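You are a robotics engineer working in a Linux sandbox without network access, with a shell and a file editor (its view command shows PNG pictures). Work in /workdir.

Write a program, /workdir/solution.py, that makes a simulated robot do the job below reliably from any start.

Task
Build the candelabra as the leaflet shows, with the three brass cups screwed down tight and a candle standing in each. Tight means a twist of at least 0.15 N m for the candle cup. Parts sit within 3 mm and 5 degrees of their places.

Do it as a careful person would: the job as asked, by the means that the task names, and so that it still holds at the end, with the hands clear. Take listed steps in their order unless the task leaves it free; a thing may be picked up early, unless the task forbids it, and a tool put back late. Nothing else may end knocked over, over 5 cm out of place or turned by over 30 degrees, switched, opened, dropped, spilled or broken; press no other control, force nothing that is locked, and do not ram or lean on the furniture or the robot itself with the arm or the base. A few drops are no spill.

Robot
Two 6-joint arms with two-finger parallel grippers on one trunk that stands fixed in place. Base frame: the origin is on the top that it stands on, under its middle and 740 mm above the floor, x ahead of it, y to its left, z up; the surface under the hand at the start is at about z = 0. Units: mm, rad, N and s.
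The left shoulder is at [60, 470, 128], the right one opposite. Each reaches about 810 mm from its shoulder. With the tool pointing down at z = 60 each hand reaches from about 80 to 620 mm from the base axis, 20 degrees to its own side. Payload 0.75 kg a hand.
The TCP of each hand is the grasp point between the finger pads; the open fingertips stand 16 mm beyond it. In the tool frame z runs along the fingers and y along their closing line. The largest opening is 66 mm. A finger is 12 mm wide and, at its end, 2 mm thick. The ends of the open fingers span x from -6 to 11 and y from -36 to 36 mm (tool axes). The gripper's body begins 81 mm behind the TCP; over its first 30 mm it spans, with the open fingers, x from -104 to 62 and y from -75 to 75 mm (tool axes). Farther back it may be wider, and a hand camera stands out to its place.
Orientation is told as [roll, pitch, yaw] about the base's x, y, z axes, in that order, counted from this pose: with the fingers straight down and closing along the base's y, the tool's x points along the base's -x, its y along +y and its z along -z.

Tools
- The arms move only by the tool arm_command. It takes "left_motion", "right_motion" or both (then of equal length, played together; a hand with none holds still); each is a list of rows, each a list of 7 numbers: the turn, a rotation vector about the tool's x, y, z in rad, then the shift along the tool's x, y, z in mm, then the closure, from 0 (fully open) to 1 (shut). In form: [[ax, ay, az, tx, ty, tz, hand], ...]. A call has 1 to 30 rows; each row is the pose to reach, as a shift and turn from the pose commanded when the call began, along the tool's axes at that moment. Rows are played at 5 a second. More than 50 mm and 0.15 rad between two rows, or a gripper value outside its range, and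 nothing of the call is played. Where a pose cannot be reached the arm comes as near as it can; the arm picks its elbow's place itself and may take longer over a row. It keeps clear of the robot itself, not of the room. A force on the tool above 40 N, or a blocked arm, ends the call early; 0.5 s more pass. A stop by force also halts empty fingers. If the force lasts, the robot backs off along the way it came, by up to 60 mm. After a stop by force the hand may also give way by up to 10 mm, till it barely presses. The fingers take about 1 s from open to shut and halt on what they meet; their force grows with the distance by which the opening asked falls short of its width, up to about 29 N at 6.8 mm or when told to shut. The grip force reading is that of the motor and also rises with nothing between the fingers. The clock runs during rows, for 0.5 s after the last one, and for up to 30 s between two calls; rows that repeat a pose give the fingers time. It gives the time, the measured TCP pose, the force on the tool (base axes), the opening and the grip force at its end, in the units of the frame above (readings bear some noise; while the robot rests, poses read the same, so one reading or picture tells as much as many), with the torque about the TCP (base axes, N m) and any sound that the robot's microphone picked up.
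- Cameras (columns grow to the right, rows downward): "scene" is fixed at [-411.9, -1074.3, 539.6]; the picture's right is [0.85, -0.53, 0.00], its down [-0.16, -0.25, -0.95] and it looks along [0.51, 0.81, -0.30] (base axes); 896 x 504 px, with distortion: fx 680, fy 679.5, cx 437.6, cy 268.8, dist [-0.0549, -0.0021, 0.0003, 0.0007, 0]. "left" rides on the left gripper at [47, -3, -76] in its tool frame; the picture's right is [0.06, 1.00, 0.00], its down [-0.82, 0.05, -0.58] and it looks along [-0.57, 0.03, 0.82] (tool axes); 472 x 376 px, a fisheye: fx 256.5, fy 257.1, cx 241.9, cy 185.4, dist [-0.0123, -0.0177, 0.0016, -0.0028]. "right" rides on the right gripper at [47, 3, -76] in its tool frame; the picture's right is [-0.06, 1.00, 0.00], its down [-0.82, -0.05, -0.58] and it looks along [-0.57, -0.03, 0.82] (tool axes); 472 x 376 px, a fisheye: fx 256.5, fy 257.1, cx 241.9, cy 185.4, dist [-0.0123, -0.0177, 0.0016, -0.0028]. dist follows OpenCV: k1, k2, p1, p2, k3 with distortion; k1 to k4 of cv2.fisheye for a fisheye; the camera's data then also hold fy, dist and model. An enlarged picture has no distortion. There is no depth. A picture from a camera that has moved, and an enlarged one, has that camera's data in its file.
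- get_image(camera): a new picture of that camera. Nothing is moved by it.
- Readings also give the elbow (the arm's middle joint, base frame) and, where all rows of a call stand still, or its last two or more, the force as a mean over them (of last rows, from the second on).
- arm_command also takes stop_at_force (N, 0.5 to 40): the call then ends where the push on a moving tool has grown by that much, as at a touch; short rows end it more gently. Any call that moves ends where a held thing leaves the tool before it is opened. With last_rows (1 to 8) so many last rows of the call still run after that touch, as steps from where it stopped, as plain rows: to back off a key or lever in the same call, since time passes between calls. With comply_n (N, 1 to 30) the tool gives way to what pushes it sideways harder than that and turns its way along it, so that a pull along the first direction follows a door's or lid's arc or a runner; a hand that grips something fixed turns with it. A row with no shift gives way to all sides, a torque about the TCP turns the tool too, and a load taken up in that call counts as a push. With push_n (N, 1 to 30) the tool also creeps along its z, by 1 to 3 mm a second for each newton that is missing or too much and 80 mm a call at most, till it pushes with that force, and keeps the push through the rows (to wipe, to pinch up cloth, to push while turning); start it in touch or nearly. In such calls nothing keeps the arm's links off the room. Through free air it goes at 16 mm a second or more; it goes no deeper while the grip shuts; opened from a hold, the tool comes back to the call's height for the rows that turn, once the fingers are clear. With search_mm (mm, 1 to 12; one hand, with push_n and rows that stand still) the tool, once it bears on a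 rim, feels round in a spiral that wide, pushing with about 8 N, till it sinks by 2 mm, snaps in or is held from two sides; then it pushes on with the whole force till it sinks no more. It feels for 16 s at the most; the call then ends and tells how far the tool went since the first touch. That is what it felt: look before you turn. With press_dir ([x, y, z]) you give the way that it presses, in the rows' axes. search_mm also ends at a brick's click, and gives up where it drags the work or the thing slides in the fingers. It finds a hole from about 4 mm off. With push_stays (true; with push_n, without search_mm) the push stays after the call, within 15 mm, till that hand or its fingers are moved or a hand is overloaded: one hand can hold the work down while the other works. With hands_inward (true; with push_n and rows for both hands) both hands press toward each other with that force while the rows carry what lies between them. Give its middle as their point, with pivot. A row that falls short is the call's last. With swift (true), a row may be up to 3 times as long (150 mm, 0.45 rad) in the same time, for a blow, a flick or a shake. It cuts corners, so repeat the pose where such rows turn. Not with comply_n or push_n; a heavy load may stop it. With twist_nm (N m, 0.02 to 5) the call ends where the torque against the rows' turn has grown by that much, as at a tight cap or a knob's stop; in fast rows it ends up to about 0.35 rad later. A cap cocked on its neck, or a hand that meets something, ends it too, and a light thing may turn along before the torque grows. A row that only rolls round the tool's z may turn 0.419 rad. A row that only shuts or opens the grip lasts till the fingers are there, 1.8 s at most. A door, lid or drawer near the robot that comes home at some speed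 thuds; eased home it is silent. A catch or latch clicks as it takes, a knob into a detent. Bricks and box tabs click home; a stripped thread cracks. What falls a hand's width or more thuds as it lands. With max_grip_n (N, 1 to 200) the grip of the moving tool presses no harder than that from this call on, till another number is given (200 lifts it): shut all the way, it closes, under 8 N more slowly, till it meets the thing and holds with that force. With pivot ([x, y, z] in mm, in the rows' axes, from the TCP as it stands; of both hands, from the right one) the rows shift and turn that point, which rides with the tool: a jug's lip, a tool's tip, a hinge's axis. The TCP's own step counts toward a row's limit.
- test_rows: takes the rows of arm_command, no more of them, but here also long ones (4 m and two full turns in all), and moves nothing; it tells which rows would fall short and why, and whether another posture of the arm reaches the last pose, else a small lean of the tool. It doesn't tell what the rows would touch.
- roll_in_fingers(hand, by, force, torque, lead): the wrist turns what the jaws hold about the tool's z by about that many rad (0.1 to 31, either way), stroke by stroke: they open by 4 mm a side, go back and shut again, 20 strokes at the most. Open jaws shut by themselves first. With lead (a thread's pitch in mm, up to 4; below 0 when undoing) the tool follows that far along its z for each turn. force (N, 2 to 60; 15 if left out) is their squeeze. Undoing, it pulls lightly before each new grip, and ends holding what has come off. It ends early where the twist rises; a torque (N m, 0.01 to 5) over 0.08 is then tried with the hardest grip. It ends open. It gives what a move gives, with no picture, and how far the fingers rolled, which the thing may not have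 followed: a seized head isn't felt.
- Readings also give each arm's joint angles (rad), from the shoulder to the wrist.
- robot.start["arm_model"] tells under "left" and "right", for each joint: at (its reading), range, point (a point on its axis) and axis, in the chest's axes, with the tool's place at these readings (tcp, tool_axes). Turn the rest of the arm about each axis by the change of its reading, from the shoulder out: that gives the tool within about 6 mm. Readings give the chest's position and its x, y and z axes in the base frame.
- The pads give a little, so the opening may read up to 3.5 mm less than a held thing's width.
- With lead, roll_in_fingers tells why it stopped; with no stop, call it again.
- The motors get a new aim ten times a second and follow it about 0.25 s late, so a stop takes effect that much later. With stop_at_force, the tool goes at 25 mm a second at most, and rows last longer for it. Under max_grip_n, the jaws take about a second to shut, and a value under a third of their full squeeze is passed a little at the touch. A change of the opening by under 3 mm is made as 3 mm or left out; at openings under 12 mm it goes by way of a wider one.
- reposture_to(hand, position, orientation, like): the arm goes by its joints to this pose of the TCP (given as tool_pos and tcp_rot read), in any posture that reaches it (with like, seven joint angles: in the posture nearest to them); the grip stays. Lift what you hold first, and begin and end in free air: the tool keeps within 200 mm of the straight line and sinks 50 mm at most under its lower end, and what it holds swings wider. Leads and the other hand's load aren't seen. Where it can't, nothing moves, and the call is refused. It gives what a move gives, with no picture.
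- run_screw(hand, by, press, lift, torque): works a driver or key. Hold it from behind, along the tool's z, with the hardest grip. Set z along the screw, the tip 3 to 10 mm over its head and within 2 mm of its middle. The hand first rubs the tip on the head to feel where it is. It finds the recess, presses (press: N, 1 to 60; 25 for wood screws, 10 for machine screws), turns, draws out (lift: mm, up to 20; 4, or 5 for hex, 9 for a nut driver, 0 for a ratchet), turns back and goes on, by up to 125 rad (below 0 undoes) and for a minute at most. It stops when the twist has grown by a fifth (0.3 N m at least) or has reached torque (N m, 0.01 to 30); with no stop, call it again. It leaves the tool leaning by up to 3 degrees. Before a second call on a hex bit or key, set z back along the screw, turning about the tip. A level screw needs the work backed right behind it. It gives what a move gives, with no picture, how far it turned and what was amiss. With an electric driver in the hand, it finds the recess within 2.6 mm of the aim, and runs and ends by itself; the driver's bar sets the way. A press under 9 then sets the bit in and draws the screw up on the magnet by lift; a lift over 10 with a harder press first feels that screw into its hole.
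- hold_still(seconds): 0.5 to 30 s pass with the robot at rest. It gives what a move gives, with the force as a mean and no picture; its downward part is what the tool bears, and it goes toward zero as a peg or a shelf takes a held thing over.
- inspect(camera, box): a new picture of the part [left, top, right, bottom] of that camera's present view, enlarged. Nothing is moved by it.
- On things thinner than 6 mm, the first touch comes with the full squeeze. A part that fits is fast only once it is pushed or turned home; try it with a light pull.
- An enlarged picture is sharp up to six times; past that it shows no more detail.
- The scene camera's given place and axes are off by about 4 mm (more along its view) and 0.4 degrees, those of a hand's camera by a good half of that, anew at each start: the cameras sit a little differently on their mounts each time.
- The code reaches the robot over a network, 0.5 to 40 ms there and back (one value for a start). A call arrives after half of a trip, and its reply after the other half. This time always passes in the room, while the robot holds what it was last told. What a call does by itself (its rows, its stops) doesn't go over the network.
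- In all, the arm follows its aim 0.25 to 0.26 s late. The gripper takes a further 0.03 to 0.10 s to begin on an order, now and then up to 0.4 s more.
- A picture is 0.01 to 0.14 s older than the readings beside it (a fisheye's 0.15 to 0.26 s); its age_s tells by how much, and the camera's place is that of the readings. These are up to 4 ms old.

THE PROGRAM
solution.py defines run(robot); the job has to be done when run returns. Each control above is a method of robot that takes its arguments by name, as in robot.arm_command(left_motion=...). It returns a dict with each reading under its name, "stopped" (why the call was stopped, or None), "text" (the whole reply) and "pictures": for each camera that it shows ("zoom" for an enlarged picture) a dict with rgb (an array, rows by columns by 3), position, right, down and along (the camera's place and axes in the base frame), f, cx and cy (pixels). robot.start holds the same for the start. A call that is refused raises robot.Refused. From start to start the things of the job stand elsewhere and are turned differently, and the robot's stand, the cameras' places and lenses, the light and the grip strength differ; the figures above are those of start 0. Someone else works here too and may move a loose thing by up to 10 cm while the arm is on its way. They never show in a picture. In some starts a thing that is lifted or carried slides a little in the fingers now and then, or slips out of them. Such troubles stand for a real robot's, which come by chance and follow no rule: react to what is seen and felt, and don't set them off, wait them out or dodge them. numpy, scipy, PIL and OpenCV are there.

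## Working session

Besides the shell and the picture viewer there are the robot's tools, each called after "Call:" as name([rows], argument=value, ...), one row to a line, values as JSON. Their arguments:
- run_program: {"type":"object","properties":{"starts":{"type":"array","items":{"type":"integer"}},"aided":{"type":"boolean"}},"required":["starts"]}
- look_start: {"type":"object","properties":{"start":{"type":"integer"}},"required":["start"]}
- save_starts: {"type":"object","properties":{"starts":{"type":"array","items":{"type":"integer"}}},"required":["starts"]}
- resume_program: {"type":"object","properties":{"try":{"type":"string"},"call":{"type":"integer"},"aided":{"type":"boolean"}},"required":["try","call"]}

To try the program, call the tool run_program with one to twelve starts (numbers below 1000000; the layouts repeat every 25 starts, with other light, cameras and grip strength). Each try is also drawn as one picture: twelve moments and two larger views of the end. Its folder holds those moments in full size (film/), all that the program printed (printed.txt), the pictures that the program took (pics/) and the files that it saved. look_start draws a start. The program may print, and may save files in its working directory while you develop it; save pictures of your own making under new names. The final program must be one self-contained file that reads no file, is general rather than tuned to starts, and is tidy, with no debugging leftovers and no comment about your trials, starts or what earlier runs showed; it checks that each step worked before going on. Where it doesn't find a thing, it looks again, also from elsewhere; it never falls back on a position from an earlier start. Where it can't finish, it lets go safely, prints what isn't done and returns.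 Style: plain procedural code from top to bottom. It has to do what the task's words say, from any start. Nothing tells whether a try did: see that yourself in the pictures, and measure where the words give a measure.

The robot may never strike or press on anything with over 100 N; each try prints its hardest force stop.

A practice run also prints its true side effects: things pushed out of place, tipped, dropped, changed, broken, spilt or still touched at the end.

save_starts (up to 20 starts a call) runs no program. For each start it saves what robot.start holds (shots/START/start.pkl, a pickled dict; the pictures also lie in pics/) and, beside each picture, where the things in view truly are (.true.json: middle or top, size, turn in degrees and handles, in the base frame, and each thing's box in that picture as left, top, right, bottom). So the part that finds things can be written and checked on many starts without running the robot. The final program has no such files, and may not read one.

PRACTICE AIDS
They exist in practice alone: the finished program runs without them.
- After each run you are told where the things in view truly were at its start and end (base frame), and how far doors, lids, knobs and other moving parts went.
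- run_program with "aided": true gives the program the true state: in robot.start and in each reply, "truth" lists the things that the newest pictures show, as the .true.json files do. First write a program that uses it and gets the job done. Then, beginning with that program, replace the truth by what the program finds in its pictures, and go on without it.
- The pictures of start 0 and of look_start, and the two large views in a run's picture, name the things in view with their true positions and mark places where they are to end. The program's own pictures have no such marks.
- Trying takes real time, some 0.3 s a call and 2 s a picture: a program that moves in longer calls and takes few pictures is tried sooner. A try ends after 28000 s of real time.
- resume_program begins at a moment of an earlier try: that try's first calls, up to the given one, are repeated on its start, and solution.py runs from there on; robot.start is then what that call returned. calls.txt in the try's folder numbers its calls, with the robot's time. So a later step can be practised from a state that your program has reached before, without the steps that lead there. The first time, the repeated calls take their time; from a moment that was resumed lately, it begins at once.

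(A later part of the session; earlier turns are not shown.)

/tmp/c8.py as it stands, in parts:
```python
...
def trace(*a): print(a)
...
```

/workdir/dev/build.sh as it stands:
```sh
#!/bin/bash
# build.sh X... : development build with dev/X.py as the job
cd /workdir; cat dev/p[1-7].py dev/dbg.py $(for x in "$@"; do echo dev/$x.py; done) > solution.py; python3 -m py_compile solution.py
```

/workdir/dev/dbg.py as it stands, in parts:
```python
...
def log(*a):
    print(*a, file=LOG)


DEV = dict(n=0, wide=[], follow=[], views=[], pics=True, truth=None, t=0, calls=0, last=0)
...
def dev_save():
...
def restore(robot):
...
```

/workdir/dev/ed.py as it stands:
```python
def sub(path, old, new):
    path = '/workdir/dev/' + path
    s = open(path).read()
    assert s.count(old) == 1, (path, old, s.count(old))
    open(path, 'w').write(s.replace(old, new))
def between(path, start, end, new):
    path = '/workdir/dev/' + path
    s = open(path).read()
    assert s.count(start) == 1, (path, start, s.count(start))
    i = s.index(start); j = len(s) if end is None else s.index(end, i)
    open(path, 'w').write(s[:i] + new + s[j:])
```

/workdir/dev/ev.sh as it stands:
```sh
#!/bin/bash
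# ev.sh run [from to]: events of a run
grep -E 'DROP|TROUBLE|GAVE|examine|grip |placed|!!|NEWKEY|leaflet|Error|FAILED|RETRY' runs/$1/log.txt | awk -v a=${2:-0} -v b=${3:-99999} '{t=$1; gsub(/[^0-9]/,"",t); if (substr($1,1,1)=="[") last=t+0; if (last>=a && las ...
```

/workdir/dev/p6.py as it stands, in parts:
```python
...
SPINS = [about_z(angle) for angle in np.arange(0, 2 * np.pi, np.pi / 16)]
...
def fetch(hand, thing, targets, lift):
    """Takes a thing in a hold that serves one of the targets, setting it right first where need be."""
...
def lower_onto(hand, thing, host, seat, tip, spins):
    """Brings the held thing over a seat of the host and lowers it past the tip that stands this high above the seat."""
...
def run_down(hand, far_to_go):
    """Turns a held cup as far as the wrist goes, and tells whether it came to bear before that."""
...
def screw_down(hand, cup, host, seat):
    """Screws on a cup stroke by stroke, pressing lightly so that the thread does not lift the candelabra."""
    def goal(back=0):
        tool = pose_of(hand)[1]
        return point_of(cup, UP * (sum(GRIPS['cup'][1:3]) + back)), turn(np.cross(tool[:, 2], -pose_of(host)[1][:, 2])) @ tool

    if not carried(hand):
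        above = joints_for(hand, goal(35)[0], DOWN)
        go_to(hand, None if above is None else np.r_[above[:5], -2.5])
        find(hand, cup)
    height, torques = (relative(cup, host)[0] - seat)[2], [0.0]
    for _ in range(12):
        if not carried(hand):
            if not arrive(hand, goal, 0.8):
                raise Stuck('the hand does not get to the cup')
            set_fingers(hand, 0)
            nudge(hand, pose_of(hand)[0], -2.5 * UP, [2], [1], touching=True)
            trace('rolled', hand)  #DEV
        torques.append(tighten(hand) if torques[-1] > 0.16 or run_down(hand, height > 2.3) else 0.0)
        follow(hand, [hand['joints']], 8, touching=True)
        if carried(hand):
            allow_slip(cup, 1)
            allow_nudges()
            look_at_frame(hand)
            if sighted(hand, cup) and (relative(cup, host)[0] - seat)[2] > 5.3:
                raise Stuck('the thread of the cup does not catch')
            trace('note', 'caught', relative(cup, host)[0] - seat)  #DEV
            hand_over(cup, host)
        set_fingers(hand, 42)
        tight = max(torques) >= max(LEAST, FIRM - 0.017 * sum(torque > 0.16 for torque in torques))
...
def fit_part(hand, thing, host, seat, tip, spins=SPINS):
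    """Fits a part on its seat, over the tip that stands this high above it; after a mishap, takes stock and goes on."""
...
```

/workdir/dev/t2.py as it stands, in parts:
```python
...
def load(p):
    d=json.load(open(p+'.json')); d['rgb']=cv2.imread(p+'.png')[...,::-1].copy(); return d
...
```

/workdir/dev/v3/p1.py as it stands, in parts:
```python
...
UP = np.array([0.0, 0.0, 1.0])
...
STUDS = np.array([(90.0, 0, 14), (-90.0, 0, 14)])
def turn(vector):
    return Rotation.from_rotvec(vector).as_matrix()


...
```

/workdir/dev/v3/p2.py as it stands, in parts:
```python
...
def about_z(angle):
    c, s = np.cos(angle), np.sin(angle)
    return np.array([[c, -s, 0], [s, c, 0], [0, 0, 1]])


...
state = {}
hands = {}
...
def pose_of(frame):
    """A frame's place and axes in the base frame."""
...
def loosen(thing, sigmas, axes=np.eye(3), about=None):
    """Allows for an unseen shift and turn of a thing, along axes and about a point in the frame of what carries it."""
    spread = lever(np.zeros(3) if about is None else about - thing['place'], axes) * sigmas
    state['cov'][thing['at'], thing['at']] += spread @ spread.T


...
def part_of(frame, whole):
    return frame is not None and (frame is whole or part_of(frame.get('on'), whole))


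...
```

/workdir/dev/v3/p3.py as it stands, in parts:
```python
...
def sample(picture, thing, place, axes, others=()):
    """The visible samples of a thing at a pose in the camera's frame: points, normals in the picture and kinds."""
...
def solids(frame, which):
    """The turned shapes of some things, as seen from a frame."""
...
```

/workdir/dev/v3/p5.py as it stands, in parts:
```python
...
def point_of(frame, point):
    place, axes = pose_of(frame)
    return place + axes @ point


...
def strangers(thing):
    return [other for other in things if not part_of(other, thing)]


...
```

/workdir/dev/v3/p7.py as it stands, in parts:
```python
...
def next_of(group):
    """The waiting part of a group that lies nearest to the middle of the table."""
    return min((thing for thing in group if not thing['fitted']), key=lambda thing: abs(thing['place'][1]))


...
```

Call:
run_program(starts=[105,103,44], aided=true)

```text
start 105: the program ran to its end; ended at 1124 s after 988 calls; force stops 0; side effects: none; picture: runs/046_start105/film.png
truly, at the start (base frame, mm): candelabra foot middle [242.0, 139.0, 83.0], turned -84.0 degrees; china stem middle [195.0, -200.0, 50.0], turned 180.0 degrees; brass collar middle [193.0, -282.0, 19.0], turned 178.0 degrees; brass arm middle [270.0, -260.0, 42.0], turned -90.0 degrees; drip pan middle [198.0, 485.0, 19.0], turned 180.0 degrees; dinner candle middle [365.0, -235.0, 78.0], turned 180.0 degrees; drip pan middle [198.0, 400.0, 19.0], turned 180.0 degrees; dinner candle middle [365.0, -295.0, 78.0], turned 180.0 degrees; drip pan middle [198.0, 315.0, 19.0], turned 180.0 degrees; dinner candle middle [365.0, -355.0, 78.0], turned 180.0 degrees; candle cup middle [282.0, 485.0, 30.0],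 turned 180.0 degrees; candle cup middle [282.0, 400.0, 30.0], turned 180.0 degrees; candle cup middle [282.0, 315.0, 30.0], turned 180.0 degrees; leaflet middle [510.0, 407.0, 133.0], turned -91.0 degrees
truly, at the end (base frame, mm): candelabra foot middle [275.0, 51.0, 83.0], turned -84.0 degrees; china stem middle [275.0, 51.0, 72.0], turned 68.0 degrees; brass collar middle [275.0, 51.0, 116.0], turned -97.0 degrees; brass arm middle [275.0, 51.0, 125.0], turned -160.0 degrees; drip pan middle [191.0, 20.0, 143.0], turned -141.0 degrees; dinner candle middle [360.0, 82.0, 227.0], turned -70.0 degrees; drip pan middle [360.0, 82.0, 143.0], turned -85.0 degrees; dinner candle middle [276.0, 51.0, 243.0], turned -69.0 degrees; drip pan middle [276.0, 51.0, 159.0], turned 123.0 degrees; dinner candle middle [191.0, 20.0, 227.0], turned 152.0 degrees; candle cup middle [191.0, 20.0, 160.0], turned 134.0 degrees; candle cup middle [360.0, 82.0, 160.0], turned -132.0 degrees; candle cup middle [275.0, 51.0, 176.0], turned -164.0 degrees; leaflet middle [510.0, 407.0, 133.0], turned -91.0 degrees
DONE

start 103: the program ran to its end; ended at 1159 s after 1010 calls; force stops 0; side effects: none; picture: runs/046_start103/film.png
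truly, at the start (base frame, mm): candelabra foot middle [268.0, 102.0, 83.0], turned -89.0 degrees; china stem middle [245.0, -250.0, 50.0], turned 180.0 degrees; brass collar middle [264.0, -322.0, 19.0], turned 175.0 degrees; brass arm middle [320.0, -310.0, 42.0], turned -90.0 degrees; drip pan middle [248.0, 435.0, 19.0], turned 180.0 degrees; dinner candle middle [415.0, -285.0, 78.0], turned 180.0 degrees; drip pan middle [248.0, 350.0, 19.0], turned 180.0 degrees; dinner candle middle [415.0, -345.0, 78.0], turned 180.0 degrees; drip pan middle [248.0, 265.0, 19.0], turned 180.0 degrees; dinner candle middle [415.0, -405.0, 78.0], turned 180.0 degrees; candle cup middle [332.0, 435.0, 30.0], turned 180.0 degrees; candle cup middle [332.0, 350.0, 30.0], turned 180.0 degrees; candle cup middle [332.0, 265.0, 30.0], turned 180.0 degrees; leaflet middle [588.0, 347.0, 133.0], turned -75.0 degrees
truly, at the end (base frame, mm): candelabra foot middle [253.0, 42.0, 83.0], turned -100.0 degrees; china stem middle [253.0, 42.0, 72.0], turned 160.0 degrees; brass collar middle [254.0, 42.0, 116.0], turned -91.0 degrees; brass arm middle [254.0, 42.0, 125.0], turned 26.0 degrees; drip pan middle [335.0, 80.0, 143.0], turned 124.0 degrees; dinner candle middle [335.0, 80.0, 227.0], turned -52.0 degrees; drip pan middle [172.0, 2.0, 143.0], turned 3.0 degrees; dinner candle middle [253.0, 41.0, 243.0], turned -52.0 degrees; drip pan middle [254.0, 41.0, 159.0], turned 92.0 degrees; dinner candle middle [172.0, 2.0, 227.0], turned 154.0 degrees; candle cup middle [335.0, 81.0, 160.0], turned -161.0 degrees; candle cup middle [172.0, 3.0, 160.0], turned -150.0 degrees; candle cup middle [253.0, 42.0, 176.0], turned -114.0 degrees; jar medallion middle [210.0, 650.0, 16.0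], turned -90.0 degrees; leaflet middle [588.0, 347.0, 133.0], turned -75.0 degrees
DONE

start 44: the program ran to its end; ended at 1227 s after 1018 calls; force stops 0; side effects: none; picture: runs/046_start44/film.png
truly, at the start (base frame, mm): candelabra foot middle [224.0, 141.0, 83.0], turned -126.0 degrees; china stem middle [195.0, -200.0, 50.0], turned 180.0 degrees; brass collar middle [214.0, -325.0, 19.0], turned 169.0 degrees; brass arm middle [270.0, -260.0, 42.0], turned -90.0 degrees; drip pan middle [198.0, 485.0, 19.0], turned 180.0 degrees; dinner candle middle [365.0, -235.0, 78.0], turned 180.0 degrees; drip pan middle [222.0, 383.0, 19.0], turned 178.0 degrees; dinner candle middle [365.0, -295.0, 78.0], turned 180.0 degrees; drip pan middle [198.0, 315.0, 19.0], turned 180.0 degrees; dinner candle middle [365.0, -355.0, 78.0], turned 180.0 degrees; candle cup middle [282.0, 485.0, 30.0], turned 180.0 degrees; candle cup middle [282.0, 400.0, 30.0], turned 180.0 degrees; candle cup middle [282.0, 315.0, 30.0], turned 180.0 degrees; leaflet middle [484.0, 345.0, 133.0], turned -105.0 degrees
truly, at the end (base frame, mm): candelabra foot middle [245.0, 40.0, 83.0], turned 166.0 degrees; china stem middle [246.0, 40.0, 72.0], turned -118.0 degrees; brass collar middle [245.0, 40.0, 116.0], turned -75.0 degrees; brass arm middle [246.0, 41.0, 125.0], turned 25.0 degrees; drip pan middle [327.0, 80.0, 143.0], turned 55.0 degrees; dinner candle middle [327.0, 79.0, 227.0], turned -79.0 degrees; drip pan middle [164.0, 2.0, 143.0], turned 148.0 degrees; dinner candle middle [245.0, 40.0, 243.0], turned -53.0 degrees; drip pan middle [245.0, 40.0, 159.0], turned 17.0 degrees; dinner candle middle [164.0, 2.0, 227.0], turned -64.0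 degrees; candle cup middle [327.0, 79.0, 160.0], turned 153.0 degrees; candle cup middle [164.0, 2.0, 160.0], turned -78.0 degrees; candle cup middle [245.0, 40.0, 176.0], turned -53.0 degrees; leaflet middle [484.0, 345.0, 133.0], turned -105.0 degrees
Setback: the foot is not where it was expected
Setback: the hand does not get to the pan
Setback: the pan was not found
DONE
```

```bash
cd /workdir; cp dev/final_v3.py solution.py; for r in $(ls -d runs/* | tail -3); do echo -n "$(basename $r): "; grep -E 'felt|placed cup' $r/log.txt | sed -E 's/^\[[0-9]+\] //; s/felt ([0-9.]+) in ([0-9]+) steps.*/\1(\2)/; s/placed cup \[ *[-0-9.]+ +[-0-9.]+ +([-0-9.]+) *\].*/h\1/' | tr '\n' ' '; echo; done
```

```text
046_start103: h3.1 h2.2 h1.4 0.277(11) h0.3 h3. h2. h1.3 0.275(4) h0.1 h2.9 h1.6 h0.8 0.293(4) h0.2 
046_start105: h3. h2.3 h1.4 0.285(10) h0.5 h3. h1.8 h0.9 0.277(7) h0.4 h3.3 h2.4 h1.3 0.287(11) h0.3 
046_start44: h3.3 h2.5 h1.5 0.277(11) h0.6 h3.6 h2.4 h1.6 0.296(9) h0.7 h3. h1.9 h1. 0.346(2) h0.3 
```

```bash
cd /workdir; grep -E 'rolled|felt' runs/046_start105/log.txt | cut -c1-150 | head -34; bash dev/ev.sh 046_start44 100 480 | head -50
```

```text
[462] rolled q5 -2.50 tcp[265.4  42.  190.3] aim-read[ 0.9 -1.4  3.9] F[0.0, 0.7, 7.5] tw0.01 gap28.5 grip28.9
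[490] rolled q5 -2.50 tcp[265.   43.1 189.9] aim-read[ 0.7 -1.2  4. ] F[-4.6, 9.8, 3.0] tw0.02 gap28.5 grip29.1
[518] rolled q5 -2.50 tcp[265.2  42.9 190.5] aim-read[ 0.9 -1.5  3.8] F[-1.1, 2.1, 6.9] tw0.01 gap28.1 grip28.6
[549] rolled q5 1.72 tcp[265.5  43.2 188.9] aim-read[ 0.6 -1.7  4.6] F[-2.9, 1.6, 5.2] tw0.13 gap28.1 grip29.0
[550] rolled q5 1.76 tcp[265.5  43.2 188.8] aim-read[ 0.6 -1.7  4.7] F[-1.5, 2.5, 5.9] tw0.15 gap28.1 grip28.5
[550] rolled q5 1.79 tcp[265.5  43.2 188.8] aim-read[ 0.6 -1.7  4.7] F[-1.6, 2.9, 6.2] tw0.15 gap28.1 grip28.9
[551] rolled q5 1.82 tcp[265.6  43.2 188.8] aim-read[ 0.5 -1.7  4.7] F[-3.3, 5.5, 2.2] tw0.21 gap28.1 grip29.0
[553] rolled q5 1.86 tcp[265.6  43.2 188.8] aim-read[ 0.5 -1.7  4.7] F[-3.2, 5.6, 1.5] tw0.19 gap28.1 grip28.6
[556] rolled q5 1.89 tcp[265.6  43.1 188.8] aim-read[ 0.5 -1.6  4.7] F[-0.6, 3.1, 5.4] tw0.19 gap28.1 grip29.0
[558] rolled q5 1.92 tcp[265.6  43.1 188.8] aim-read[ 0.5 -1.6  4.7] F[-1.7, 2.0, 5.9] tw0.24 gap28.1 grip29.4
[560] rolled q5 1.95 tcp[265.6  43.1 188.8] aim-read[ 0.5 -1.6  4.7] F[0.0, 0.4, 5.7] tw0.24 gap28.1 grip28.8
[562] rolled q5 1.99 tcp[265.6  43.1 188.8] aim-read[ 0.5 -1.6  4.7] F[-1.5, 1.7, 5.3] tw0.28 gap28.1 grip29.0
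[564] rolled q5 2.02 tcp[265.6  43.1 188.8] aim-read[ 0.5 -1.6  4.7] F[-0.6, -0.3, 7.0] tw0.30 gap28.1 grip29.0
[566] felt 0.285 in 10 steps, drift 0.2, gap 28.1 28.1
[633] rolled q5 -2.50 tcp[349.6  78.7 174.7] aim-read[ 1.2 -1.3  4.1] F[-3.1, 5.6, 3.8] tw-0.00 gap28.1 grip29.4
[664] rolled q5 -2.49 tcp[352.   79.3 173.7] aim-read[ 1.2 -1.3  4.1] F[-4.7, 7.6, 3.9] tw-0.01 gap28.1 grip28.7
[713] rolled q5 -2.50 tcp[353.3  76.9 174. ] aim-read[ 1.2 -1.2  4.1] F[-7.9, 10.2, 0.8] tw-0.03 gap28.5 grip29.1
[744] rolled q5 2.08 tcp[358.5  77.7 172.5] aim-read[-3.8 -1.9  4.7] F[-2.5, 5.3, -0.7] tw0.12 gap28.1 grip29.5
[744] rolled q5 2.11 tcp[358.4  77.6 172.6] aim-read[-3.7 -1.8  4.7] F[-2.5, 4.0, -0.9] tw0.17 gap28.1 grip29.1
[747] rolled q5 2.15 tcp[358.2  77.6 172.5] aim-read[-3.5 -1.8  4.8] F[4.5, -5.3, 7.9] tw0.20 gap28.1 grip29.1
[749] rolled q5 2.18 tcp[358.   77.6 172.5] aim-read[-3.3 -1.8  4.8] F[-5.2, 7.1, 0.6] tw0.20 gap28.1 grip28.8
[751] rolled q5 2.22 tcp[358.1  77.5 172.2] aim-read[-3.4 -1.7  5. ] F[5.8, -7.7, 11.1] tw0.24 gap28.1 grip28.5
[753] rolled q5 2.25 tcp[358.   77.5 172.3] aim-read[-3.3 -1.7  5. ] F[-5.6, 7.5, 0.1] tw0.21 gap28.1 grip29.0
[755] rolled q5 2.27 tcp[358.1  77.4 172.1] aim-read[-3.4 -1.6  5.2] F[6.8, -9.1, 9.9] tw0.28 gap28.1 grip28.7
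[757] felt 0.277 in 7 steps, drift 0.7, gap 28.1 28.1
[832] rolled q5 -2.50 tcp[183.2  23.3 176.4] aim-read[ 0.8 -1.9  3.7] F[-2.9, 9.3, 0.7] tw-0.02 gap28.1 grip29.2
[860] rolled q5 -2.50 tcp[182.7  22.1 176.3] aim-read[ 0.8 -1.5  3.8] F[-2.7, 10.3, 0.8] tw0.01 gap28.5 grip29.4
[890] rolled q5 -2.51 tcp[182.2  19.5 174.7] aim-read[ 0.7 -1.8  3.8] F[-3.9, 10.6, 0.8] tw-0.03 gap28.9 grip29.4
[918] rolled q5 1.59 tcp[183.9  18.8 174. ] aim-read[-1.1 -1.2  4.1] F[-1.7, 3.7, 2.8] tw0.21 gap28.9 grip29.1
[920] rolled q5 1.61 tcp[183.9  18.8 173.9] aim-read[-1.1 -1.2  4.2] F[-1.0, 3.8, 2.5] tw0.23 gap28.9 grip28.7
[922] rolled q5 1.66 tcp[184.1  18.8 173.9] aim-read[-1.3 -1.2  4.2] F[-0.2, 2.2, 1.5] tw0.07 gap28.9 grip28.8
[923] rolled q5 1.70 tcp[184.4  18.9 174. ] aim-read[-1.7 -1.3  4.1] F[0.1, 3.1, 1.4] tw0.08 gap28.5 grip28.7
[924] rolled q5 1.74 tcp[184.8  18.9 174. ] aim-read[-2.1 -1.3  4.1] F[0.3, 2.6, 2.5] tw0.08 gap28.1 grip29.2
[925] rolled q5 1.77 tcp[185.1  18.7 173.9] aim-read[-2.4 -1.1  4.1] F[-0.2, 2.0, 2.6] tw0.19 gap28.1 grip29.4
[104] TROUBLE the foot is not where it was expected
[115] grip foot q0 cost 1.9 11.4
[158] grip stem q0 cost 2.8 34.3
[206] placed stem [0.5 0.2 0.2] [0.1 0. ] True
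[206] grip collar q0 cost 2.1 17.1
[242] RETRY
[264] placed collar [ 0.1 -0.  -0.4] [0.  0.1] True
[264] grip arm q0 cost 2.4 17.1
[310] placed arm [-0.3  0.1  0.2] [0.1 0. ] True
[320] grip pan q0 cost 1.6 0.0
[360] placed pan [ 0.5 -0.1 -0.8] [ 0.1 -0.1] True
[360] grip pan q0 cost 1.9 0.0
[403] placed pan [ 0.5  0.3 -0.8] [-0.   0.1] True
[403] grip pan q0 cost 3.2 0.0
[419] TROUBLE the hand does not get to the pan
[426] TROUBLE the pan was not found
[440] examine pan 1.28 at [207. 488.  12.] [0. 0. 1.]
[454] grip pan q0 cost 3.3 0.0
```

```bash
cd /workdir; cat dev/lg.sh; bash dev/lg.sh 046_start44 403 470 | cut -c1-190 | head -70
```

```text
#!/bin/bash
# lg.sh run from to [width]: log lines of a time span
awk -v a=$2 -v b=$3 '{t=$1; gsub(/[^0-9]/,"",t); if (substr($1,1,1)=="[") last=t+0; if (last>=a && last<=b) print}' runs/$1/log.txt | grep -v "  home" | sed -E 's/([0-9]\.[0-9])[0-9]{4,}/\1/g; s/\.0([],])/\1/g' | cut -c1-${4:-170}
[403]  see#149 l foot ok q0.72 s0 sh0.8 mv[ 0.1  0.1 -0.3][-0. -0. -0.] d287 err[15.6  0.8 -0. ] true[245, 42, 83] tilt0/0 yaw166.0
[403]  see#150 l arm ok q0.77 s0 sh0.5 mv[ 0.   0.1 -0. ][ 0.   0.1 -0.1] d186 err[15.8  0.8 -0.2] true[245, 43, 125] tilt0/0 yaw27.0
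[403]  see#151 l pan ok q0.89 s1 sh1.0 mv[-0.9 -0.6  0.4][0. 0. 0.] d140 err[16.6  1.1  0.6] true[164, 2, 143] tilt0/0 yaw149.0
[403] placed pan [ 0.5  0.3 -0.8] [-0.   0.1] True
[403] grip pan q0 cost 3.2 0.0
[406] way 28 3 [37, 18]
[412]  see#152 l pan ok q0.89 s1 sh0.9 mv[ 0.8 -0.9 -0.5][0.1 0.1 0.1] d157 err[11.2  1.6 -0.8] true[198, 485, 19] tilt0/0 yaw180.0
[414]  see#153 l pan ok q0.90 s0 sh0.9 mv[ 0.1 -0.2 -0.1][0.1 0.  0. ] d124 err[10.8  1.6 -0.9] true[198, 485, 19] tilt0/0 yaw180.0
[419] TROUBLE the hand does not get to the pan
[422] way 28 0 [13, 87]
[426]  see#154 l foot ok q0.80 s0 sh1.0 mv[ 0.3 -0.3 -0.2][-0.  -0.1 -0.1] d328 err[15.2  1.   0. ] true[245, 42, 83] tilt0/0 yaw166.0
[426]  see#155 l arm ok q0.65 s0 sh0.7 mv[ 0.1  0.1 -0.1][ 0.2 -0.   0.1] d218 err[15.6  1.3 -0.2] true[245, 43, 125] tilt0/0 yaw27.0
[426] TROUBLE the pan was not found
[430] way 28 0 [123, 87]
[432]  see#156 l foot ok q0.81 s0 sh1.0 mv[0.1 0.  0.2][-0.  -0.1 -0.1] d331 err[15.5  1.6  0. ] true[245, 42, 83] tilt0/0 yaw166.0
[432]  see#157 l arm ok q0.68 s0 sh0.7 mv[ 0.   0.1 -0.1][ 0.2  0.1 -0. ] d221 err[16.   1.3 -0.1] true[245, 43, 125] tilt0/0 yaw27.0
[432] way 28 0 [88, 141]
[440] examine pan 1.28 at [207. 488.  12.] [0. 0. 1.]
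[440] way 28 0 [142, 54]
[445]  see#158 l pan NO q0.87 s0 sh1.0 mv[ 0.3  1.4 -2.7][0.4 0.2 0.2] d255 err[10.4  2.3 -4.4] true[198, 485, 19] tilt0/0 yaw180.0
[445]  see#159 l pan NO q0.87 s0 sh1.0 mv[ 0.1  0.4 -1. ][-0.1  0.   0. ] d255 err[10.2  2.4 -2.5] true[198, 485, 19] tilt0/1 yaw180.0
[445]  see#160 l pan NO q0.57 s2 sh1.0 mv[-0.1  1.1 -2.8][-9.9  0.2 -0.2] d248 err[9.  2.1 3.2] true[198, 485, 19] tilt0/160 yaw180.0
[445]  see#161 l pan NO q0.41 s0 sh1.0 mv[ 0.1 -0.1  0.6][ 0.7 -2.7 -0.8] d254 err[9.5 2.2 0.8] true[198, 485, 19] tilt0/21 yaw180.0
[445]  see#162 l pan NO q0.55 s3 sh1.0 mv[  0.3   5.9 -10.2][-0.2  0.2  0.1] d247 err[10.4  2.3 -4.4] true[198, 485, 19] tilt0/180 yaw180.0
[445]  see#163 l pan NO q0.55 s2 sh1.0 mv[ 0.1  4.9 -8.6][-0.6 -0.  -0. ] d247 err[10.2  2.4 -2.5] true[198, 485, 19] tilt0/179 yaw180.0
[445]  see#164 l pan NO q0.41 s0 sh1.0 mv[-0.4 -1.   2.6][ 0.2 -1.4 -0.4] d253 err[9.  2.1 3.2] true[198, 485, 19] tilt0/20 yaw180.0
[445]  see#165 l pan ok q0.88 s0 sh1.0 mv[-0.2  0.  -0.3][0. 0. 0.] d255 err[ 9.9  2.4 -1.5] true[198, 485, 19] tilt0/0 yaw180.0
[445] way 28 0 [54, 31]
[454]  see#166 l pan ok q0.91 s0 sh1.0 mv[ 0.4 -0.   0.3][-0.2  0.1  0.1] d261 err[ 9.8  2.2 -1.2] true[198, 485, 19] tilt0/0 yaw180.0
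[454] grip pan q0 cost 3.3 0.0
[456] way 28 0 [30, 17]
[458]  see#167 l pan ok q0.92 s0 sh1.0 mv[-0.5  0.2 -0. ][ 0. -0. -0.] d153 err[ 9.9  2.4 -1.5] true[198, 485, 19] tilt0/0 yaw180.0
[460]  see#168 l pan ok q0.91 s0 sh1.0 mv[-0.1  0.1 -0.1][ 0. -0. -0.] d123 err[10.   2.  -1.4] true[198, 485, 19] tilt0/0 yaw180.0
[463]  see#169 l pan ok q0.88 s0 sh0.9 mv[-0.3  0.2 -0.2][-0. -0. -0.] d98 err[10.   2.  -1.4] true[198, 485, 19] tilt0/0 yaw180.0
[465] gap 50.8 32.8
[465]  see#170 l pan ok q0.88 s0 sh0.8 mv[ 0.   0.  -0.3][-0.1 -0.1 -0.1] d97 err[10.   1.8 -1.6] true[198, 485, 19] tilt0/0 yaw-180.0
[465] hold [-1.3  0.2 -1.7] [ 0.1 -0.2 -0.1]
[467]  see#171 l pan ok q0.87 s0 sh0.8 mv[ 0. -0.  0.][-0.1 -0.  -0. ] d97 err[10.4  1.9 -0.3] true[197, 485, 52] tilt0/0 yaw180.0
[467] hold [-1.3  0.2 -1.7] [ 0.1 -0.3 -0.1]
[467] way 28 3 [12, 17]
```

```bash
cd /workdir; awk '{t=$1; gsub(/[^0-9]/,"",t); if (substr($1,1,1)=="[") last=t+0; if (last>=410 && last<=420 || last>=456 && last<=465) print}' runs/046_start44/log.txt | cut -c1-220 | grep -v see#; python3 - <<'EOF'
import pickle,numpy as np
np.set_printoptions(precision=3,suppress=True,linewidth=200)
d=pickle.load(open('runs/046_start44/dev.pkl','rb'))
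for side,t,goal,cmd,way,q,touch,n in d['follow']:
    if 410<t<421 or 456<t<465: print(t,goal,(q-goal)*1e3,(cmd-q)*1e3)
EOF
```

```text
[412]    home [ 3.   1.  35.4] [ 0.2 -0.7 -0.3]
[414]    home [ 0.4 -0.7  0.6] [0.1 0.4 0.3]
[414]    home [ 0.5 -0.8 28.5] [0.1 0.3 0.2]
[416]    home [-0.2 -0.3  5.9] [ 0.1 -0.   0.1]
[417]    home [-0.3 -0.3  5.8] [ 0.1 -0.   0.1]
[418]    home [-0.4 -0.3  5.7] [0.1 0.1 0.2]
[418]    home [-0.4 -0.3  5.7] [0.1 0.1 0.2]
[418]    home [-0.5 -0.3  5.6] [0.1 0.1 0.2]
[419] TROUBLE the hand does not get to the pan
[456] way 28 0 [30, 17]
[458]    home [-0.3 -0.7 30.2] [ 0.   0.4 -0.2]
[460]    home [ 0.9 -0.4 -0.2] [-0.   0.3 -0.4]
[460]    home [ 1.  -0.5 27.4] [ 0.   0.3 -0.4]
[463]    home [-0.8  0.  -0.5] [ 0.   0.  -0.2]
[463]    home [-0.8 -0.1 -0.8] [ 0.1  0.  -0.2]
[465] gap 50.8 32.8
[465] hold [-1.3  0.2 -1.7] [ 0.1 -0.2 -0.1]
411.6 [ 0.127 -0.633  2.578 -0.046  1.244 -0.089] [-4.057 -5.104 -7.126  2.197  3.724 -0.957] [ 6.257 -8.154  1.523 -4.844 -6.679  3.457]
414.0 [ 0.128 -0.564  2.66  -0.045  1.096 -0.089] [ 2.52   5.304 -5.834  1.829  6.24  -2.975] [-0.32  -6.542  0.951 -4.    -9.185  0.434]
416.1 [ 0.128 -0.478  2.721 -0.045  0.949 -0.089] [ -0.445 -22.194 -11.2     1.752  31.975  -3.49 ] [ -1.217  20.951   7.214  -3.599 -34.92   -0.009]
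416.8 [ 0.128 -0.478  2.72  -0.045  0.948 -0.089] [ -0.264 -22.242 -10.496   1.906  31.773  -3.387] [ -0.085  20.995   6.507  -4.477 -34.719  -0.102]
417.6 [ 0.128 -0.478  2.72  -0.045  0.948 -0.089] [  0.198 -20.545 -11.042   1.621  32.602  -3.783] [ -0.461  19.299   7.053  -4.193 -35.548   0.397]
418.3 [ 0.128 -0.478  2.72  -0.045  0.948 -0.089] [ -0.377 -20.711 -10.518   1.579  32.233  -4.322] [  0.578  19.464   6.528  -4.15  -35.18    0.539]
419.1 [ 0.128 -0.478  2.72  -0.045  0.948 -0.089] [ -0.291 -20.819 -10.03    1.576  31.865  -4.22 ] [ -0.085  19.572   6.04   -4.151 -34.812   6.72 ]
458.1 [ 0.126 -0.63   2.578 -0.041  1.247  0.157] [ 4.119  7.203  1.475 -1.828 -2.708  8.434] [ -6.319  -8.455  -7.037   3.889  -0.223 -10.934]
460.4 [ 0.125 -0.559  2.658 -0.042  1.097  0.156] [ 1.663  8.952 -4.347  0.49   0.228  7.636] [ -3.863 -10.21   -0.507   0.243  -3.158  -8.574]
462.7 [ 0.126 -0.473  2.719 -0.042  0.95   0.156] [-0.532 -1.151  2.903  1.193 -1.043  1.598] [ 0.929 -0.112 -6.859 -0.726 -1.887 -2.232]
```

```bash
cd /workdir/dev; grep -n 'def screw_down' -A48 p6.py | head -60; python3 - <<'EOF'
from ed import *
sub('p6.py', '''    """Screws on a cup stroke by stroke, pressing lightly so that the thread does not lift the candelabra."""
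''', '''    """Screws on a cup stroke by stroke, pressing lightly so that the thread does not lift the candelabra; the twist may turn it."""
''')
sub('p6.py', '''run_down(hand, height > 2.3) else 0.0)
''', '''run_down(hand, height > 2.3) else 0.0)
        if torques[-1] and host['kind'] == 'foot':
            loosen(host, [0, 0, 0, 0, 0, 0.2])
''')
EOF
cat > x10.py <<'EOF'


def run(robot):
    """the belief is turned as if the candelabra had spun while the middle cup was tightened"""
    restore(robot)
    left, right = hands['left'], hands['right']
    kit = state['kit']
    (foot, stem, collar, arm), pans, cups, candles = kit[:4], kit[4:7], kit[7:10], kit[10:]
    plain = tighten
    count = []

    def spinning(hand):
        best = plain(hand)
        if not count:
            foot['axes'] = about_z(0.4) @ foot['axes']
            log(f"[{DEV['t']:.0f}] SPUN")
        count.append(1)
        return best

    globals().update(tighten=spinning)
    try:
        fit_part(left, next_of(cups), foot, UP * 158.4, 7.6)
        log('arm yaw', np.degrees(np.arctan2(*pose_of(arm)[1][1::-1, 0])))
        cup = next_of(cups)
        seat = STUDS[0] + UP * 5.4
        fetch(left, cup, [(point_of(arm, seat), axes) for axes in SPINS], 37.6)
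        lower_onto(left, cup, arm, seat, 7.6, SPINS)
        print('DONE')
    except Exception as trouble:
        import traceback
        log(traceback.format_exc())
        print('FAILED', repr(trouble))
    finally:
        dev_save()
EOF
cd ..; bash dev/build.sh x10; grep '=== s_cups' runs/046*/log.txt runs/033_start4[67]/log.txt
```

```text
480:def screw_down(hand, cup, host, seat):
481-    """Screws on a cup stroke by stroke, pressing lightly so that the thread does not lift the candelabra."""
482-    def goal(back=0):
483-        tool = pose_of(hand)[1]
484-        return point_of(cup, UP * (sum(GRIPS['cup'][1:3]) + back)), turn(np.cross(tool[:, 2], -pose_of(host)[1][:, 2])) @ tool
485-
486-    if not carried(hand):
487-        above = joints_for(hand, goal(35)[0], DOWN)
488-        go_to(hand, None if above is None else np.r_[above[:5], -2.5])
489-        find(hand, cup)
490-    height, torques = (relative(cup, host)[0] - seat)[2], [0.0]
491-    for _ in range(12):
492-        if not carried(hand):
493-            if not arrive(hand, goal, 0.8):
494-                raise Stuck('the hand does not get to the cup')
495-            set_fingers(hand, 0)
496-            nudge(hand, pose_of(hand)[0], -2.5 * UP, [2], [1], touching=True)
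497-            trace('rolled', hand)  #DEV
498-        torques.append(tighten(hand) if torques[-1] > 0.16 or run_down(hand, height > 2.3) else 0.0)
499-        follow(hand, [hand['joints']], 8, touching=True)
500-        if carried(hand):
501-            allow_slip(cup, 1)
502-            allow_nudges()
503-            look_at_frame(hand)
504-            if sighted(hand, cup) and (relative(cup, host)[0] - seat)[2] > 5.3:
505-                raise Stuck('the thread of the cup does not catch')
506-            trace('note', 'caught', relative(cup, host)[0] - seat)  #DEV
507-            hand_over(cup, host)
508-        set_fingers(hand, 42)
509-        tight = max(torques) >= max(LEAST, FIRM - 0.017 * sum(torque > 0.16 for torque in torques))
510-        if not tight:
511-            q = joints_for(hand, *goal(), hand['joints'])
512-            follow(hand, [np.r_[(hand['joints'] if q is None else q)[:5], -2.5]], 45)
513-        height = check_seat(hand, cup, host, seat)
514-        if tight and height < 1.8:
515-            back_off(hand)
516-            return
517-        if tight or not cup['fitted']:
518-            raise Stuck('the cup does not run down its thread')
519-    raise Stuck('the cup does not get tight')
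520-
521-
522-def over_seat(thing, host, seat, tip):
523-    offset = pose_of(thing)[0] - point_of(host, seat)
524-    return np.linalg.norm(offset[:2]) < 20 and -10 < offset[2] < tip + 50
525-
526-
527-def lift_off(hand, thing, host, seat, tip):
528-    if over_seat(thing, host, seat, tip):
runs/046_start103/log.txt:=== s_cups: call 325 t 408.5
runs/046_start105/log.txt:=== s_cups: call 342 t 403.7
runs/046_start44/log.txt:=== s_cups: call 388 t 495.4
runs/033_start46/log.txt:=== s_cups: call 327 t 408.4
runs/033_start47/log.txt:=== s_cups: call 326 t 407.7
```

Call:
resume_program(try="046_start105", call=342, aided=true)

```text
start 105: the program ran to its end; ended at 645 s after 229 calls; force stops 0; side effects: cand cup is still touched; picture: runs/047_start105/film.png
truly, at the start (base frame, mm): candelabra foot middle [242.0, 139.0, 83.0], turned -84.0 degrees; china stem middle [195.0, -200.0, 50.0], turned 180.0 degrees; brass collar middle [193.0, -282.0, 19.0], turned 178.0 degrees; brass arm middle [270.0, -260.0, 42.0], turned -90.0 degrees; drip pan middle [198.0, 485.0, 19.0], turned 180.0 degrees; dinner candle middle [365.0, -235.0, 78.0], turned 180.0 degrees; drip pan middle [198.0, 400.0, 19.0], turned 180.0 degrees; dinner candle middle [365.0, -295.0, 78.0], turned 180.0 degrees; drip pan middle [198.0, 315.0, 19.0], turned 180.0 degrees; dinner candle middle [365.0, -355.0, 78.0], turned 180.0 degrees; candle cup middle [282.0, 485.0, 30.0], turned 180.0 degrees; candle cup middle [282.0, 400.0, 30.0], turned 180.0 degrees; candle cup middle [282.0, 315.0, 30.0], turned 180.0 degrees; leaflet middle [510.0, 407.0, 133.0], turned -91.0 degrees
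truly, at the end (base frame, mm): candelabra foot middle [283.0, 42.0, 83.0], turned -95.0 degrees; china stem middle [284.0, 42.0, 71.0], turned 57.0 degrees; brass collar middle [283.0, 43.0, 116.0], turned -108.0 degrees; brass arm middle [284.0, 43.0, 125.0], turned -171.0 degrees; drip pan middle [195.0, 28.0, 143.0], turned -152.0 degrees; dinner candle middle [365.0, -235.0, 78.0], turned 180.0 degrees; drip pan middle [372.0, 58.0, 143.0], turned -95.0 degrees; dinner candle middle [365.0, -295.0, 78.0], turned 180.0 degrees; drip pan middle [284.0, 43.0, 159.0], turned 112.0 degrees; dinner candle middle [365.0, -355.0, 78.0], turned 180.0 degrees; candle cup middle [282.0, 485.0, 30.0], turned 180.0 degrees; candle cup middle [373.0, 58.0, 164.0], turned -126.0 degrees; candle cup middle [283.0, 42.0, 176.0], turned -173.0 degrees; leaflet middle [510.0, 407.0, 133.0], turned -91.0 degrees
DONE
```

Call:
resume_program(try="046_start44", call=388, aided=true)

```text
start 44: the program ran to its end; ended at 734 s after 200 calls; force stops 0; side effects: cand cup is still touched; picture: runs/048_start44/film.png
truly, at the start (base frame, mm): candelabra foot middle [224.0, 141.0, 83.0], turned -126.0 degrees; china stem middle [195.0, -200.0, 50.0], turned 180.0 degrees; brass collar middle [214.0, -325.0, 19.0], turned 169.0 degrees; brass arm middle [270.0, -260.0, 42.0], turned -90.0 degrees; drip pan middle [198.0, 485.0, 19.0], turned 180.0 degrees; dinner candle middle [365.0, -235.0, 78.0], turned 180.0 degrees; drip pan middle [222.0, 383.0, 19.0], turned 178.0 degrees; dinner candle middle [365.0, -295.0, 78.0], turned 180.0 degrees; drip pan middle [198.0, 315.0, 19.0], turned 180.0 degrees; dinner candle middle [365.0, -355.0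, 78.0], turned 180.0 degrees; candle cup middle [282.0, 485.0, 30.0], turned 180.0 degrees; candle cup middle [282.0, 400.0, 30.0], turned 180.0 degrees; candle cup middle [282.0, 315.0, 30.0], turned 180.0 degrees; leaflet middle [484.0, 345.0, 133.0], turned -105.0 degrees
truly, at the end (base frame, mm): candelabra foot middle [249.0, 41.0, 83.0], turned 163.0 degrees; china stem middle [249.0, 41.0, 71.0], turned -121.0 degrees; brass collar middle [249.0, 41.0, 116.0], turned -78.0 degrees; brass arm middle [249.0, 41.0, 125.0], turned 23.0 degrees; drip pan middle [332.0, 76.0, 143.0], turned 53.0 degrees; dinner candle middle [365.0, -235.0, 78.0], turned 180.0 degrees; drip pan middle [165.0, 6.0, 143.0], turned 145.0 degrees; dinner candle middle [365.0, -295.0, 78.0], turned 180.0 degrees; drip pan middle [249.0, 40.0, 159.0], turned 14.0 degrees; dinner candle middle [365.0, -355.0, 78.0], turned 180.0 degrees; candle cup middle [282.0, 485.0, 30.0], turned 180.0 degrees; candle cup middle [166.0, 7.0, 164.0], turned -74.0 degrees; candle cup middle [249.0, 41.0, 176.0], turned -56.0 degrees
DONE
```

```bash
cd /workdir; for r in $(ls -d runs/* | tail -2); do echo $r; grep -A22 SPUN $r/log.txt | grep -v home | cut -c1-170 | head -16; grep 'arm yaw' $r/log.txt; done; cp dev/final_v3.py solution.py
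```

```text
runs/047_start105
[578] SPUN
[590]  see#28 l foot ok q0.68 s7 sh0.9 mv[-6.6 -1.8 -1.7][ 0.1 -0.1 -0.1] d251 err[-15.9   0.8   0. ] true[283.0, 42.0, 83.0] tilt0/0 yaw-95.0
[590]  see#29 l arm NO q0.08 s3 sh0.6 mv[-0.5 -0.1 -0. ][ -0.3 -14.5  21. ] d135 err[-11.   -1.7  -0.5] true[283.0, 43.0, 125.0] tilt0/0 yaw-171.0
[590]  see#30 l cup ok q0.92 s3 sh1.0 mv[-0.5 -0.8 -1.6][-0.2  0.2  0.2] d98 err[-10.8  -1.6   0.4] true[283.0, 42.0, 176.0] tilt0/0 yaw-163.0
[590] placed cup [-0.1 -0.6  0.6] [ 0.1 -0.2] True
[596] rolled q5 -2.49 tcp[273.3  38.1 188.6] aim-read[ 0.8 -1.3  4. ] F[-4.1, 8.2, 3.4] tw0.04 gap28.5 grip29.0
[606] felt 0.276 in 6 steps, drift 0.2, gap 28.5 28.5
[608]  see#31 l foot ok q0.74 s0 sh1.0 mv[-0.5  0.2  0.3][-0.  0.  0.] d250 err[-10.7  -2.7   0. ] true[283.0, 42.0, 83.0] tilt0/0 yaw-95.0
[608]  see#32 l arm NO q0.43 s2 sh0.5 mv[-0.6  0.2  0.3][ -0.1 -16.2  23.1] d135 err[-11.2  -2.5  -0.5] true[284.0, 43.0, 125.0] tilt0/0 yaw-171.0
[608]  see#33 l cup ok q0.93 s2 sh1.0 mv[-0.4 -0.3 -1.4][-0.1  0.1  0.1] d98 err[-10.   -2.5   0.4] true[283.0, 42.0, 176.0] tilt0/0 yaw-173.0
[608] placed cup [-0.1 -0.4  0.7] [ 0.1 -0.1] True
arm yaw 31.915788588109837
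[611] grip cup q0 cost 2.9 0.0
[612] way 28 2 [24, 39]
[616]  see#34 l cup ok q0.88 s2 sh1.0 mv[ 1.  -0.2 -1.2][0.1 0.1 0. ] d153 err[-9.6 -3.5  2.1] true[282.0, 400.0, 30.0] tilt0/0 yaw180.0
[618]  see#35 l cup ok q0.87 s1 sh1.0 mv[ 0.5 -0.8  0.1][0.1 0.  0. ] d123 err[-9.8 -3.3  2.4] true[282.0, 400.0, 30.0] tilt0/0 yaw180.0
arm yaw 31.915788588109837
runs/048_start44
[667] SPUN
[678]  see#28 l foot ok q0.75 s0 sh1.0 mv[-1.   0.1 -0. ][ 0. -0. -0.] d252 err[13.8  1.7  0. ] true[249.0, 41.0, 83.0] tilt0/0 yaw163.0
[678]  see#29 l arm ok q0.54 s2 sh0.5 mv[-0.3  0.2  0.2][  0.  -13.3  19. ] d135 err[14.5  2.6 -0.2] true[249.0, 41.0, 125.0] tilt0/0 yaw23.0
[678]  see#30 l cup ok q0.93 s2 sh1.0 mv[-0.4 -0.2 -1.6][-0.   0.1  0. ] d97 err[14.8  1.9  0.4] true[249.0, 41.0, 176.0] tilt0/0 yaw-54.0
[678] placed cup [ 0.6 -0.1  0.8] [0.1 0. ] True
[684] rolled q5 -2.50 tcp[263.8  41.8 188.2] aim-read[ 0.9 -1.3  3.4] F[-3.0, 5.2, 3.5] tw0.01 gap27.9 grip32.8
[689] felt 0.275 in 2 steps, drift 0.0, gap 27.9 27.9
[691]  see#31 l foot ok q0.83 s0 sh1.0 mv[-0.3 -0.2  0.1][-0.  0.  0.] d249 err[14.6  1.3  0. ] true[249.0, 41.0, 83.0] tilt0/0 yaw163.0
[691]  see#32 l arm ok q0.80 s0 sh0.5 mv[-0.   0.1  0.3][-0.  -0.1 -0.1] d132 err[15.1  2.2 -0.2] true[249.0, 41.0, 125.0] tilt0/0 yaw23.0
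[691]  see#33 l cup ok q0.94 s1 sh1.0 mv[-0.3 -0.2 -1.3][0. 0. 0.] d95 err[15.2  1.3  0.4] true[249.0, 41.0, 176.0] tilt0/0 yaw-57.0
[691] placed cup [ 0.5 -0.1  0.6] [0. 0.] True
arm yaw -156.74962119707965
[694] grip cup q0 cost 2.8 0.0
[695] way 28 3 [23, 39]
[702]  see#34 l cup ok q0.87 s4 sh1.0 mv[ 0.7 -0.1 -2.1][0.1 0.  0. ] d151 err[10.7  1.9  1.3] true[282.0, 400.0, 30.0] tilt0/0 yaw180.0
[705]  see#35 l cup ok q0.89 s1 sh1.0 mv[-0.  0. -1.][ 0. -0. -0.] d121 err[10.7  2.1  1.3] true[282.0, 400.0, 30.0] tilt0/0 yaw180.0
arm yaw -156.74962119707965
```

```bash
cd /workdir/dev; grep -n 'def match' -A42 p3.py; grep -n 'def strangers' -B2 -A4 p5.py; grep -n 'def part_of' -A4 p*.py
```

```text
223:def match(hand, picture, thing, point):
224-    """The best fit of a thing in a picture of one of its points, near where it is believed to be."""
225-    centre, axes, slopes = relative(thing, hand['camera'], point)
226-    if thing['kind'] != 'arm':
227-        slopes[3:] -= np.outer(axes[:, 2], axes[:, 2] @ slopes[3:])
228-    cov = slopes @ state['cov'] @ slopes.T + np.diag([0.3] * 3 + [0.003] * 3) ** 2
229-    others = solids(hand['camera'], [other for other in things if other is not thing])
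230-    samples = sample(picture, thing, centre - axes @ point, axes, others if np.trace(cov[:3, :3]) < 15 ** 2 else ())
231-    if (samples[2] > 0).sum() < 25:
232-        return None
233-    extent = np.sqrt(((samples[0] - centre) ** 2).sum(1).mean())
234-    moves, wobble = first_guesses(picture, samples, centre, cov, extent)
235-    prior, wide = np.linalg.inv(cov * 2), np.clip(3 * wobble * picture['f'] / max(centre[2], 40), 4, 14)
236-
237-    def best_of(fits):
238-        return max(filter(None, fits), key=lambda f: f['quality'] * min(1, 0.6 + f['share']) - 0.003 * f['surprise'], default=None)
239-
240-    def resample(move):
241-        turned = turn(move[3:]) @ axes
242-        points, normal, kind = sample(picture, thing, centre + move[:3] - turned @ point, turned, others)
243-        return (points - centre - move[:3]) @ turn(move[3:]) + centre, normal, kind
244-
245-    best = best_of([fit(picture, resample(move) if np.linalg.norm(move * [1, 1, 1, 80, 80, 80]) > 5 else samples, centre, move, prior,
246-                        (wide, 0.7 * wide, 4, 3, 2)) for move in moves])
247-    if best is None:
248-        return None
249-    samples = resample(best['move'])
250-    depth = np.r_[unit(centre), 0, 0, 0] * 1.5 * centre[2] * np.linalg.norm(centre) / picture['f'] / extent
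251-    best = best_of([fit(picture, samples, centre, best['move'] + k * depth, prior, (3, 2.5, 2, 2)) for k in (0, -1, 1, -2, 2)])
252-    if best is not None:
253-        best.update(point=point, place=centre + best['move'][:3], axes=turn(best['move'][3:]) @ axes)
254-    return best
255-
256-
257-def accept(hand, thing, found):
258-    """Takes a fit into the filter, with an allowance for the errors that all its edges share."""
259-    values, vectors = np.linalg.eigh(found['information'])
260-    values = np.maximum(values, 1e-9)
261-    weights = np.sqrt(values)[:, None] * vectors.T
262-    ray, far = unit(found['place']), np.linalg.norm(found['place'])
263-    bias, radius = 0.05 + 0.0004 * far, PARTS[thing['kind']][0][0]['rows'][:, 0].max()
264-    shared = np.diag([bias] * 3 + [0.002] * 3) ** 2
265-    shared[:3, :3] += np.outer(ray, ray) * (far * max(0.004, bias / radius)) ** 2
42-
43-
44:def strangers(thing):
45-    return [other for other in things if not part_of(other, thing)]
46-
47-
48-def overlaps(thing):
p2.py:182:def part_of(frame, whole):
p2.py-183-    return frame is not None and (frame is whole or part_of(frame.get('on'), whole))
p2.py-184-
p2.py-185-
p2.py-186-def wandering(hand):
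```

```bash
cd /workdir/dev; python3 - <<'EOF'
from ed import *
sub('p3.py', '''    others = solids(hand['camera'], [other for other in things if other is not thing])
    samples = sample(picture, thing, centre - axes @ point, axes, others if np.trace(cov[:3, :3]) < 15 ** 2 else ())
''', '''    others, riders = solids(hand['camera'], strangers(thing)), solids(thing, [other for other in things if part_of(other['on'], thing)])

    def resample(move):
        turned = turn(move[3:]) @ axes
        place = centre + move[:3] - turned @ point
        moved = [(shape, place + turned @ origin, turned @ own) for shape, origin, own in riders]
        points, normal, kind = sample(picture, thing, place, turned, others + moved)
        return (points - centre - move[:3]) @ turn(move[3:]) + centre, normal, kind

    samples = resample(np.zeros(6)) if np.trace(cov[:3, :3]) < 15 ** 2 else sample(picture, thing, centre - axes @ point, axes)
''')
sub('p3.py', '''    def resample(move):
        turned = turn(move[3:]) @ axes
        points, normal, kind = sample(picture, thing, centre + move[:3] - turned @ point, turned, others)
        return (points - centre - move[:3]) @ turn(move[3:]) + centre, normal, kind

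''', '')
sub('p5.py', '''def strangers(thing):
    return [other for other in things if not part_of(other, thing)]


''', '')
sub('p2.py', '''def wandering(hand):''', '''def strangers(thing):
    return [other for other in things if not part_of(other, thing)]


def wandering(hand):''')
EOF
cd ..; bash dev/build.sh x10
```

```text
(no output)
```

Call:
resume_program(try="046_start105", call=342, aided=true)

```text
start 105: the program ran to its end; ended at 602 s after 168 calls; force stops 0; side effects: cand cup is still touched; picture: runs/049_start105/film.png
truly, at the start (base frame, mm): candelabra foot middle [242.0, 139.0, 83.0], turned -84.0 degrees; china stem middle [195.0, -200.0, 50.0], turned 180.0 degrees; brass collar middle [193.0, -282.0, 19.0], turned 178.0 degrees; brass arm middle [270.0, -260.0, 42.0], turned -90.0 degrees; drip pan middle [198.0, 485.0, 19.0], turned 180.0 degrees; dinner candle middle [365.0, -235.0, 78.0], turned 180.0 degrees; drip pan middle [198.0, 400.0, 19.0], turned 180.0 degrees; dinner candle middle [365.0, -295.0, 78.0], turned 180.0 degrees; drip pan middle [198.0, 315.0, 19.0], turned 180.0 degrees; dinner candle middle [365.0, -355.0, 78.0], turned 180.0 degrees; candle cup middle [282.0, 485.0, 30.0], turned 180.0 degrees; candle cup middle [282.0, 400.0, 30.0], turned 180.0 degrees; candle cup middle [282.0, 315.0, 30.0], turned 180.0 degrees; leaflet middle [510.0, 407.0, 133.0], turned -91.0 degrees
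truly, at the end (base frame, mm): candelabra foot middle [276.0, 46.0, 83.0], turned -81.0 degrees; china stem middle [276.0, 46.0, 71.0], turned 71.0 degrees; brass collar middle [275.0, 46.0, 116.0], turned -94.0 degrees; brass arm middle [276.0, 46.0, 125.0], turned -157.0 degrees; drip pan middle [194.0, 11.0, 143.0], turned -138.0 degrees; dinner candle middle [365.0, -235.0, 78.0], turned 180.0 degrees; drip pan middle [358.0, 82.0, 143.0], turned -82.0 degrees; dinner candle middle [365.0, -295.0, 78.0], turned 180.0 degrees; drip pan middle [276.0, 46.0, 159.0], turned 126.0 degrees; dinner candle middle [365.0, -355.0, 78.0], turned 180.0 degrees; candle cup middle [282.0, 485.0, 30.0], turned 180.0 degrees; candle cup middle [359.0, 82.0, 164.0], turned -124.0 degrees; candle cup middle [276.0, 46.0, 176.0], turned -162.0 degrees; leaflet middle [510.0, 407.0, 133.0], turned -91.0 degrees
DONE
```

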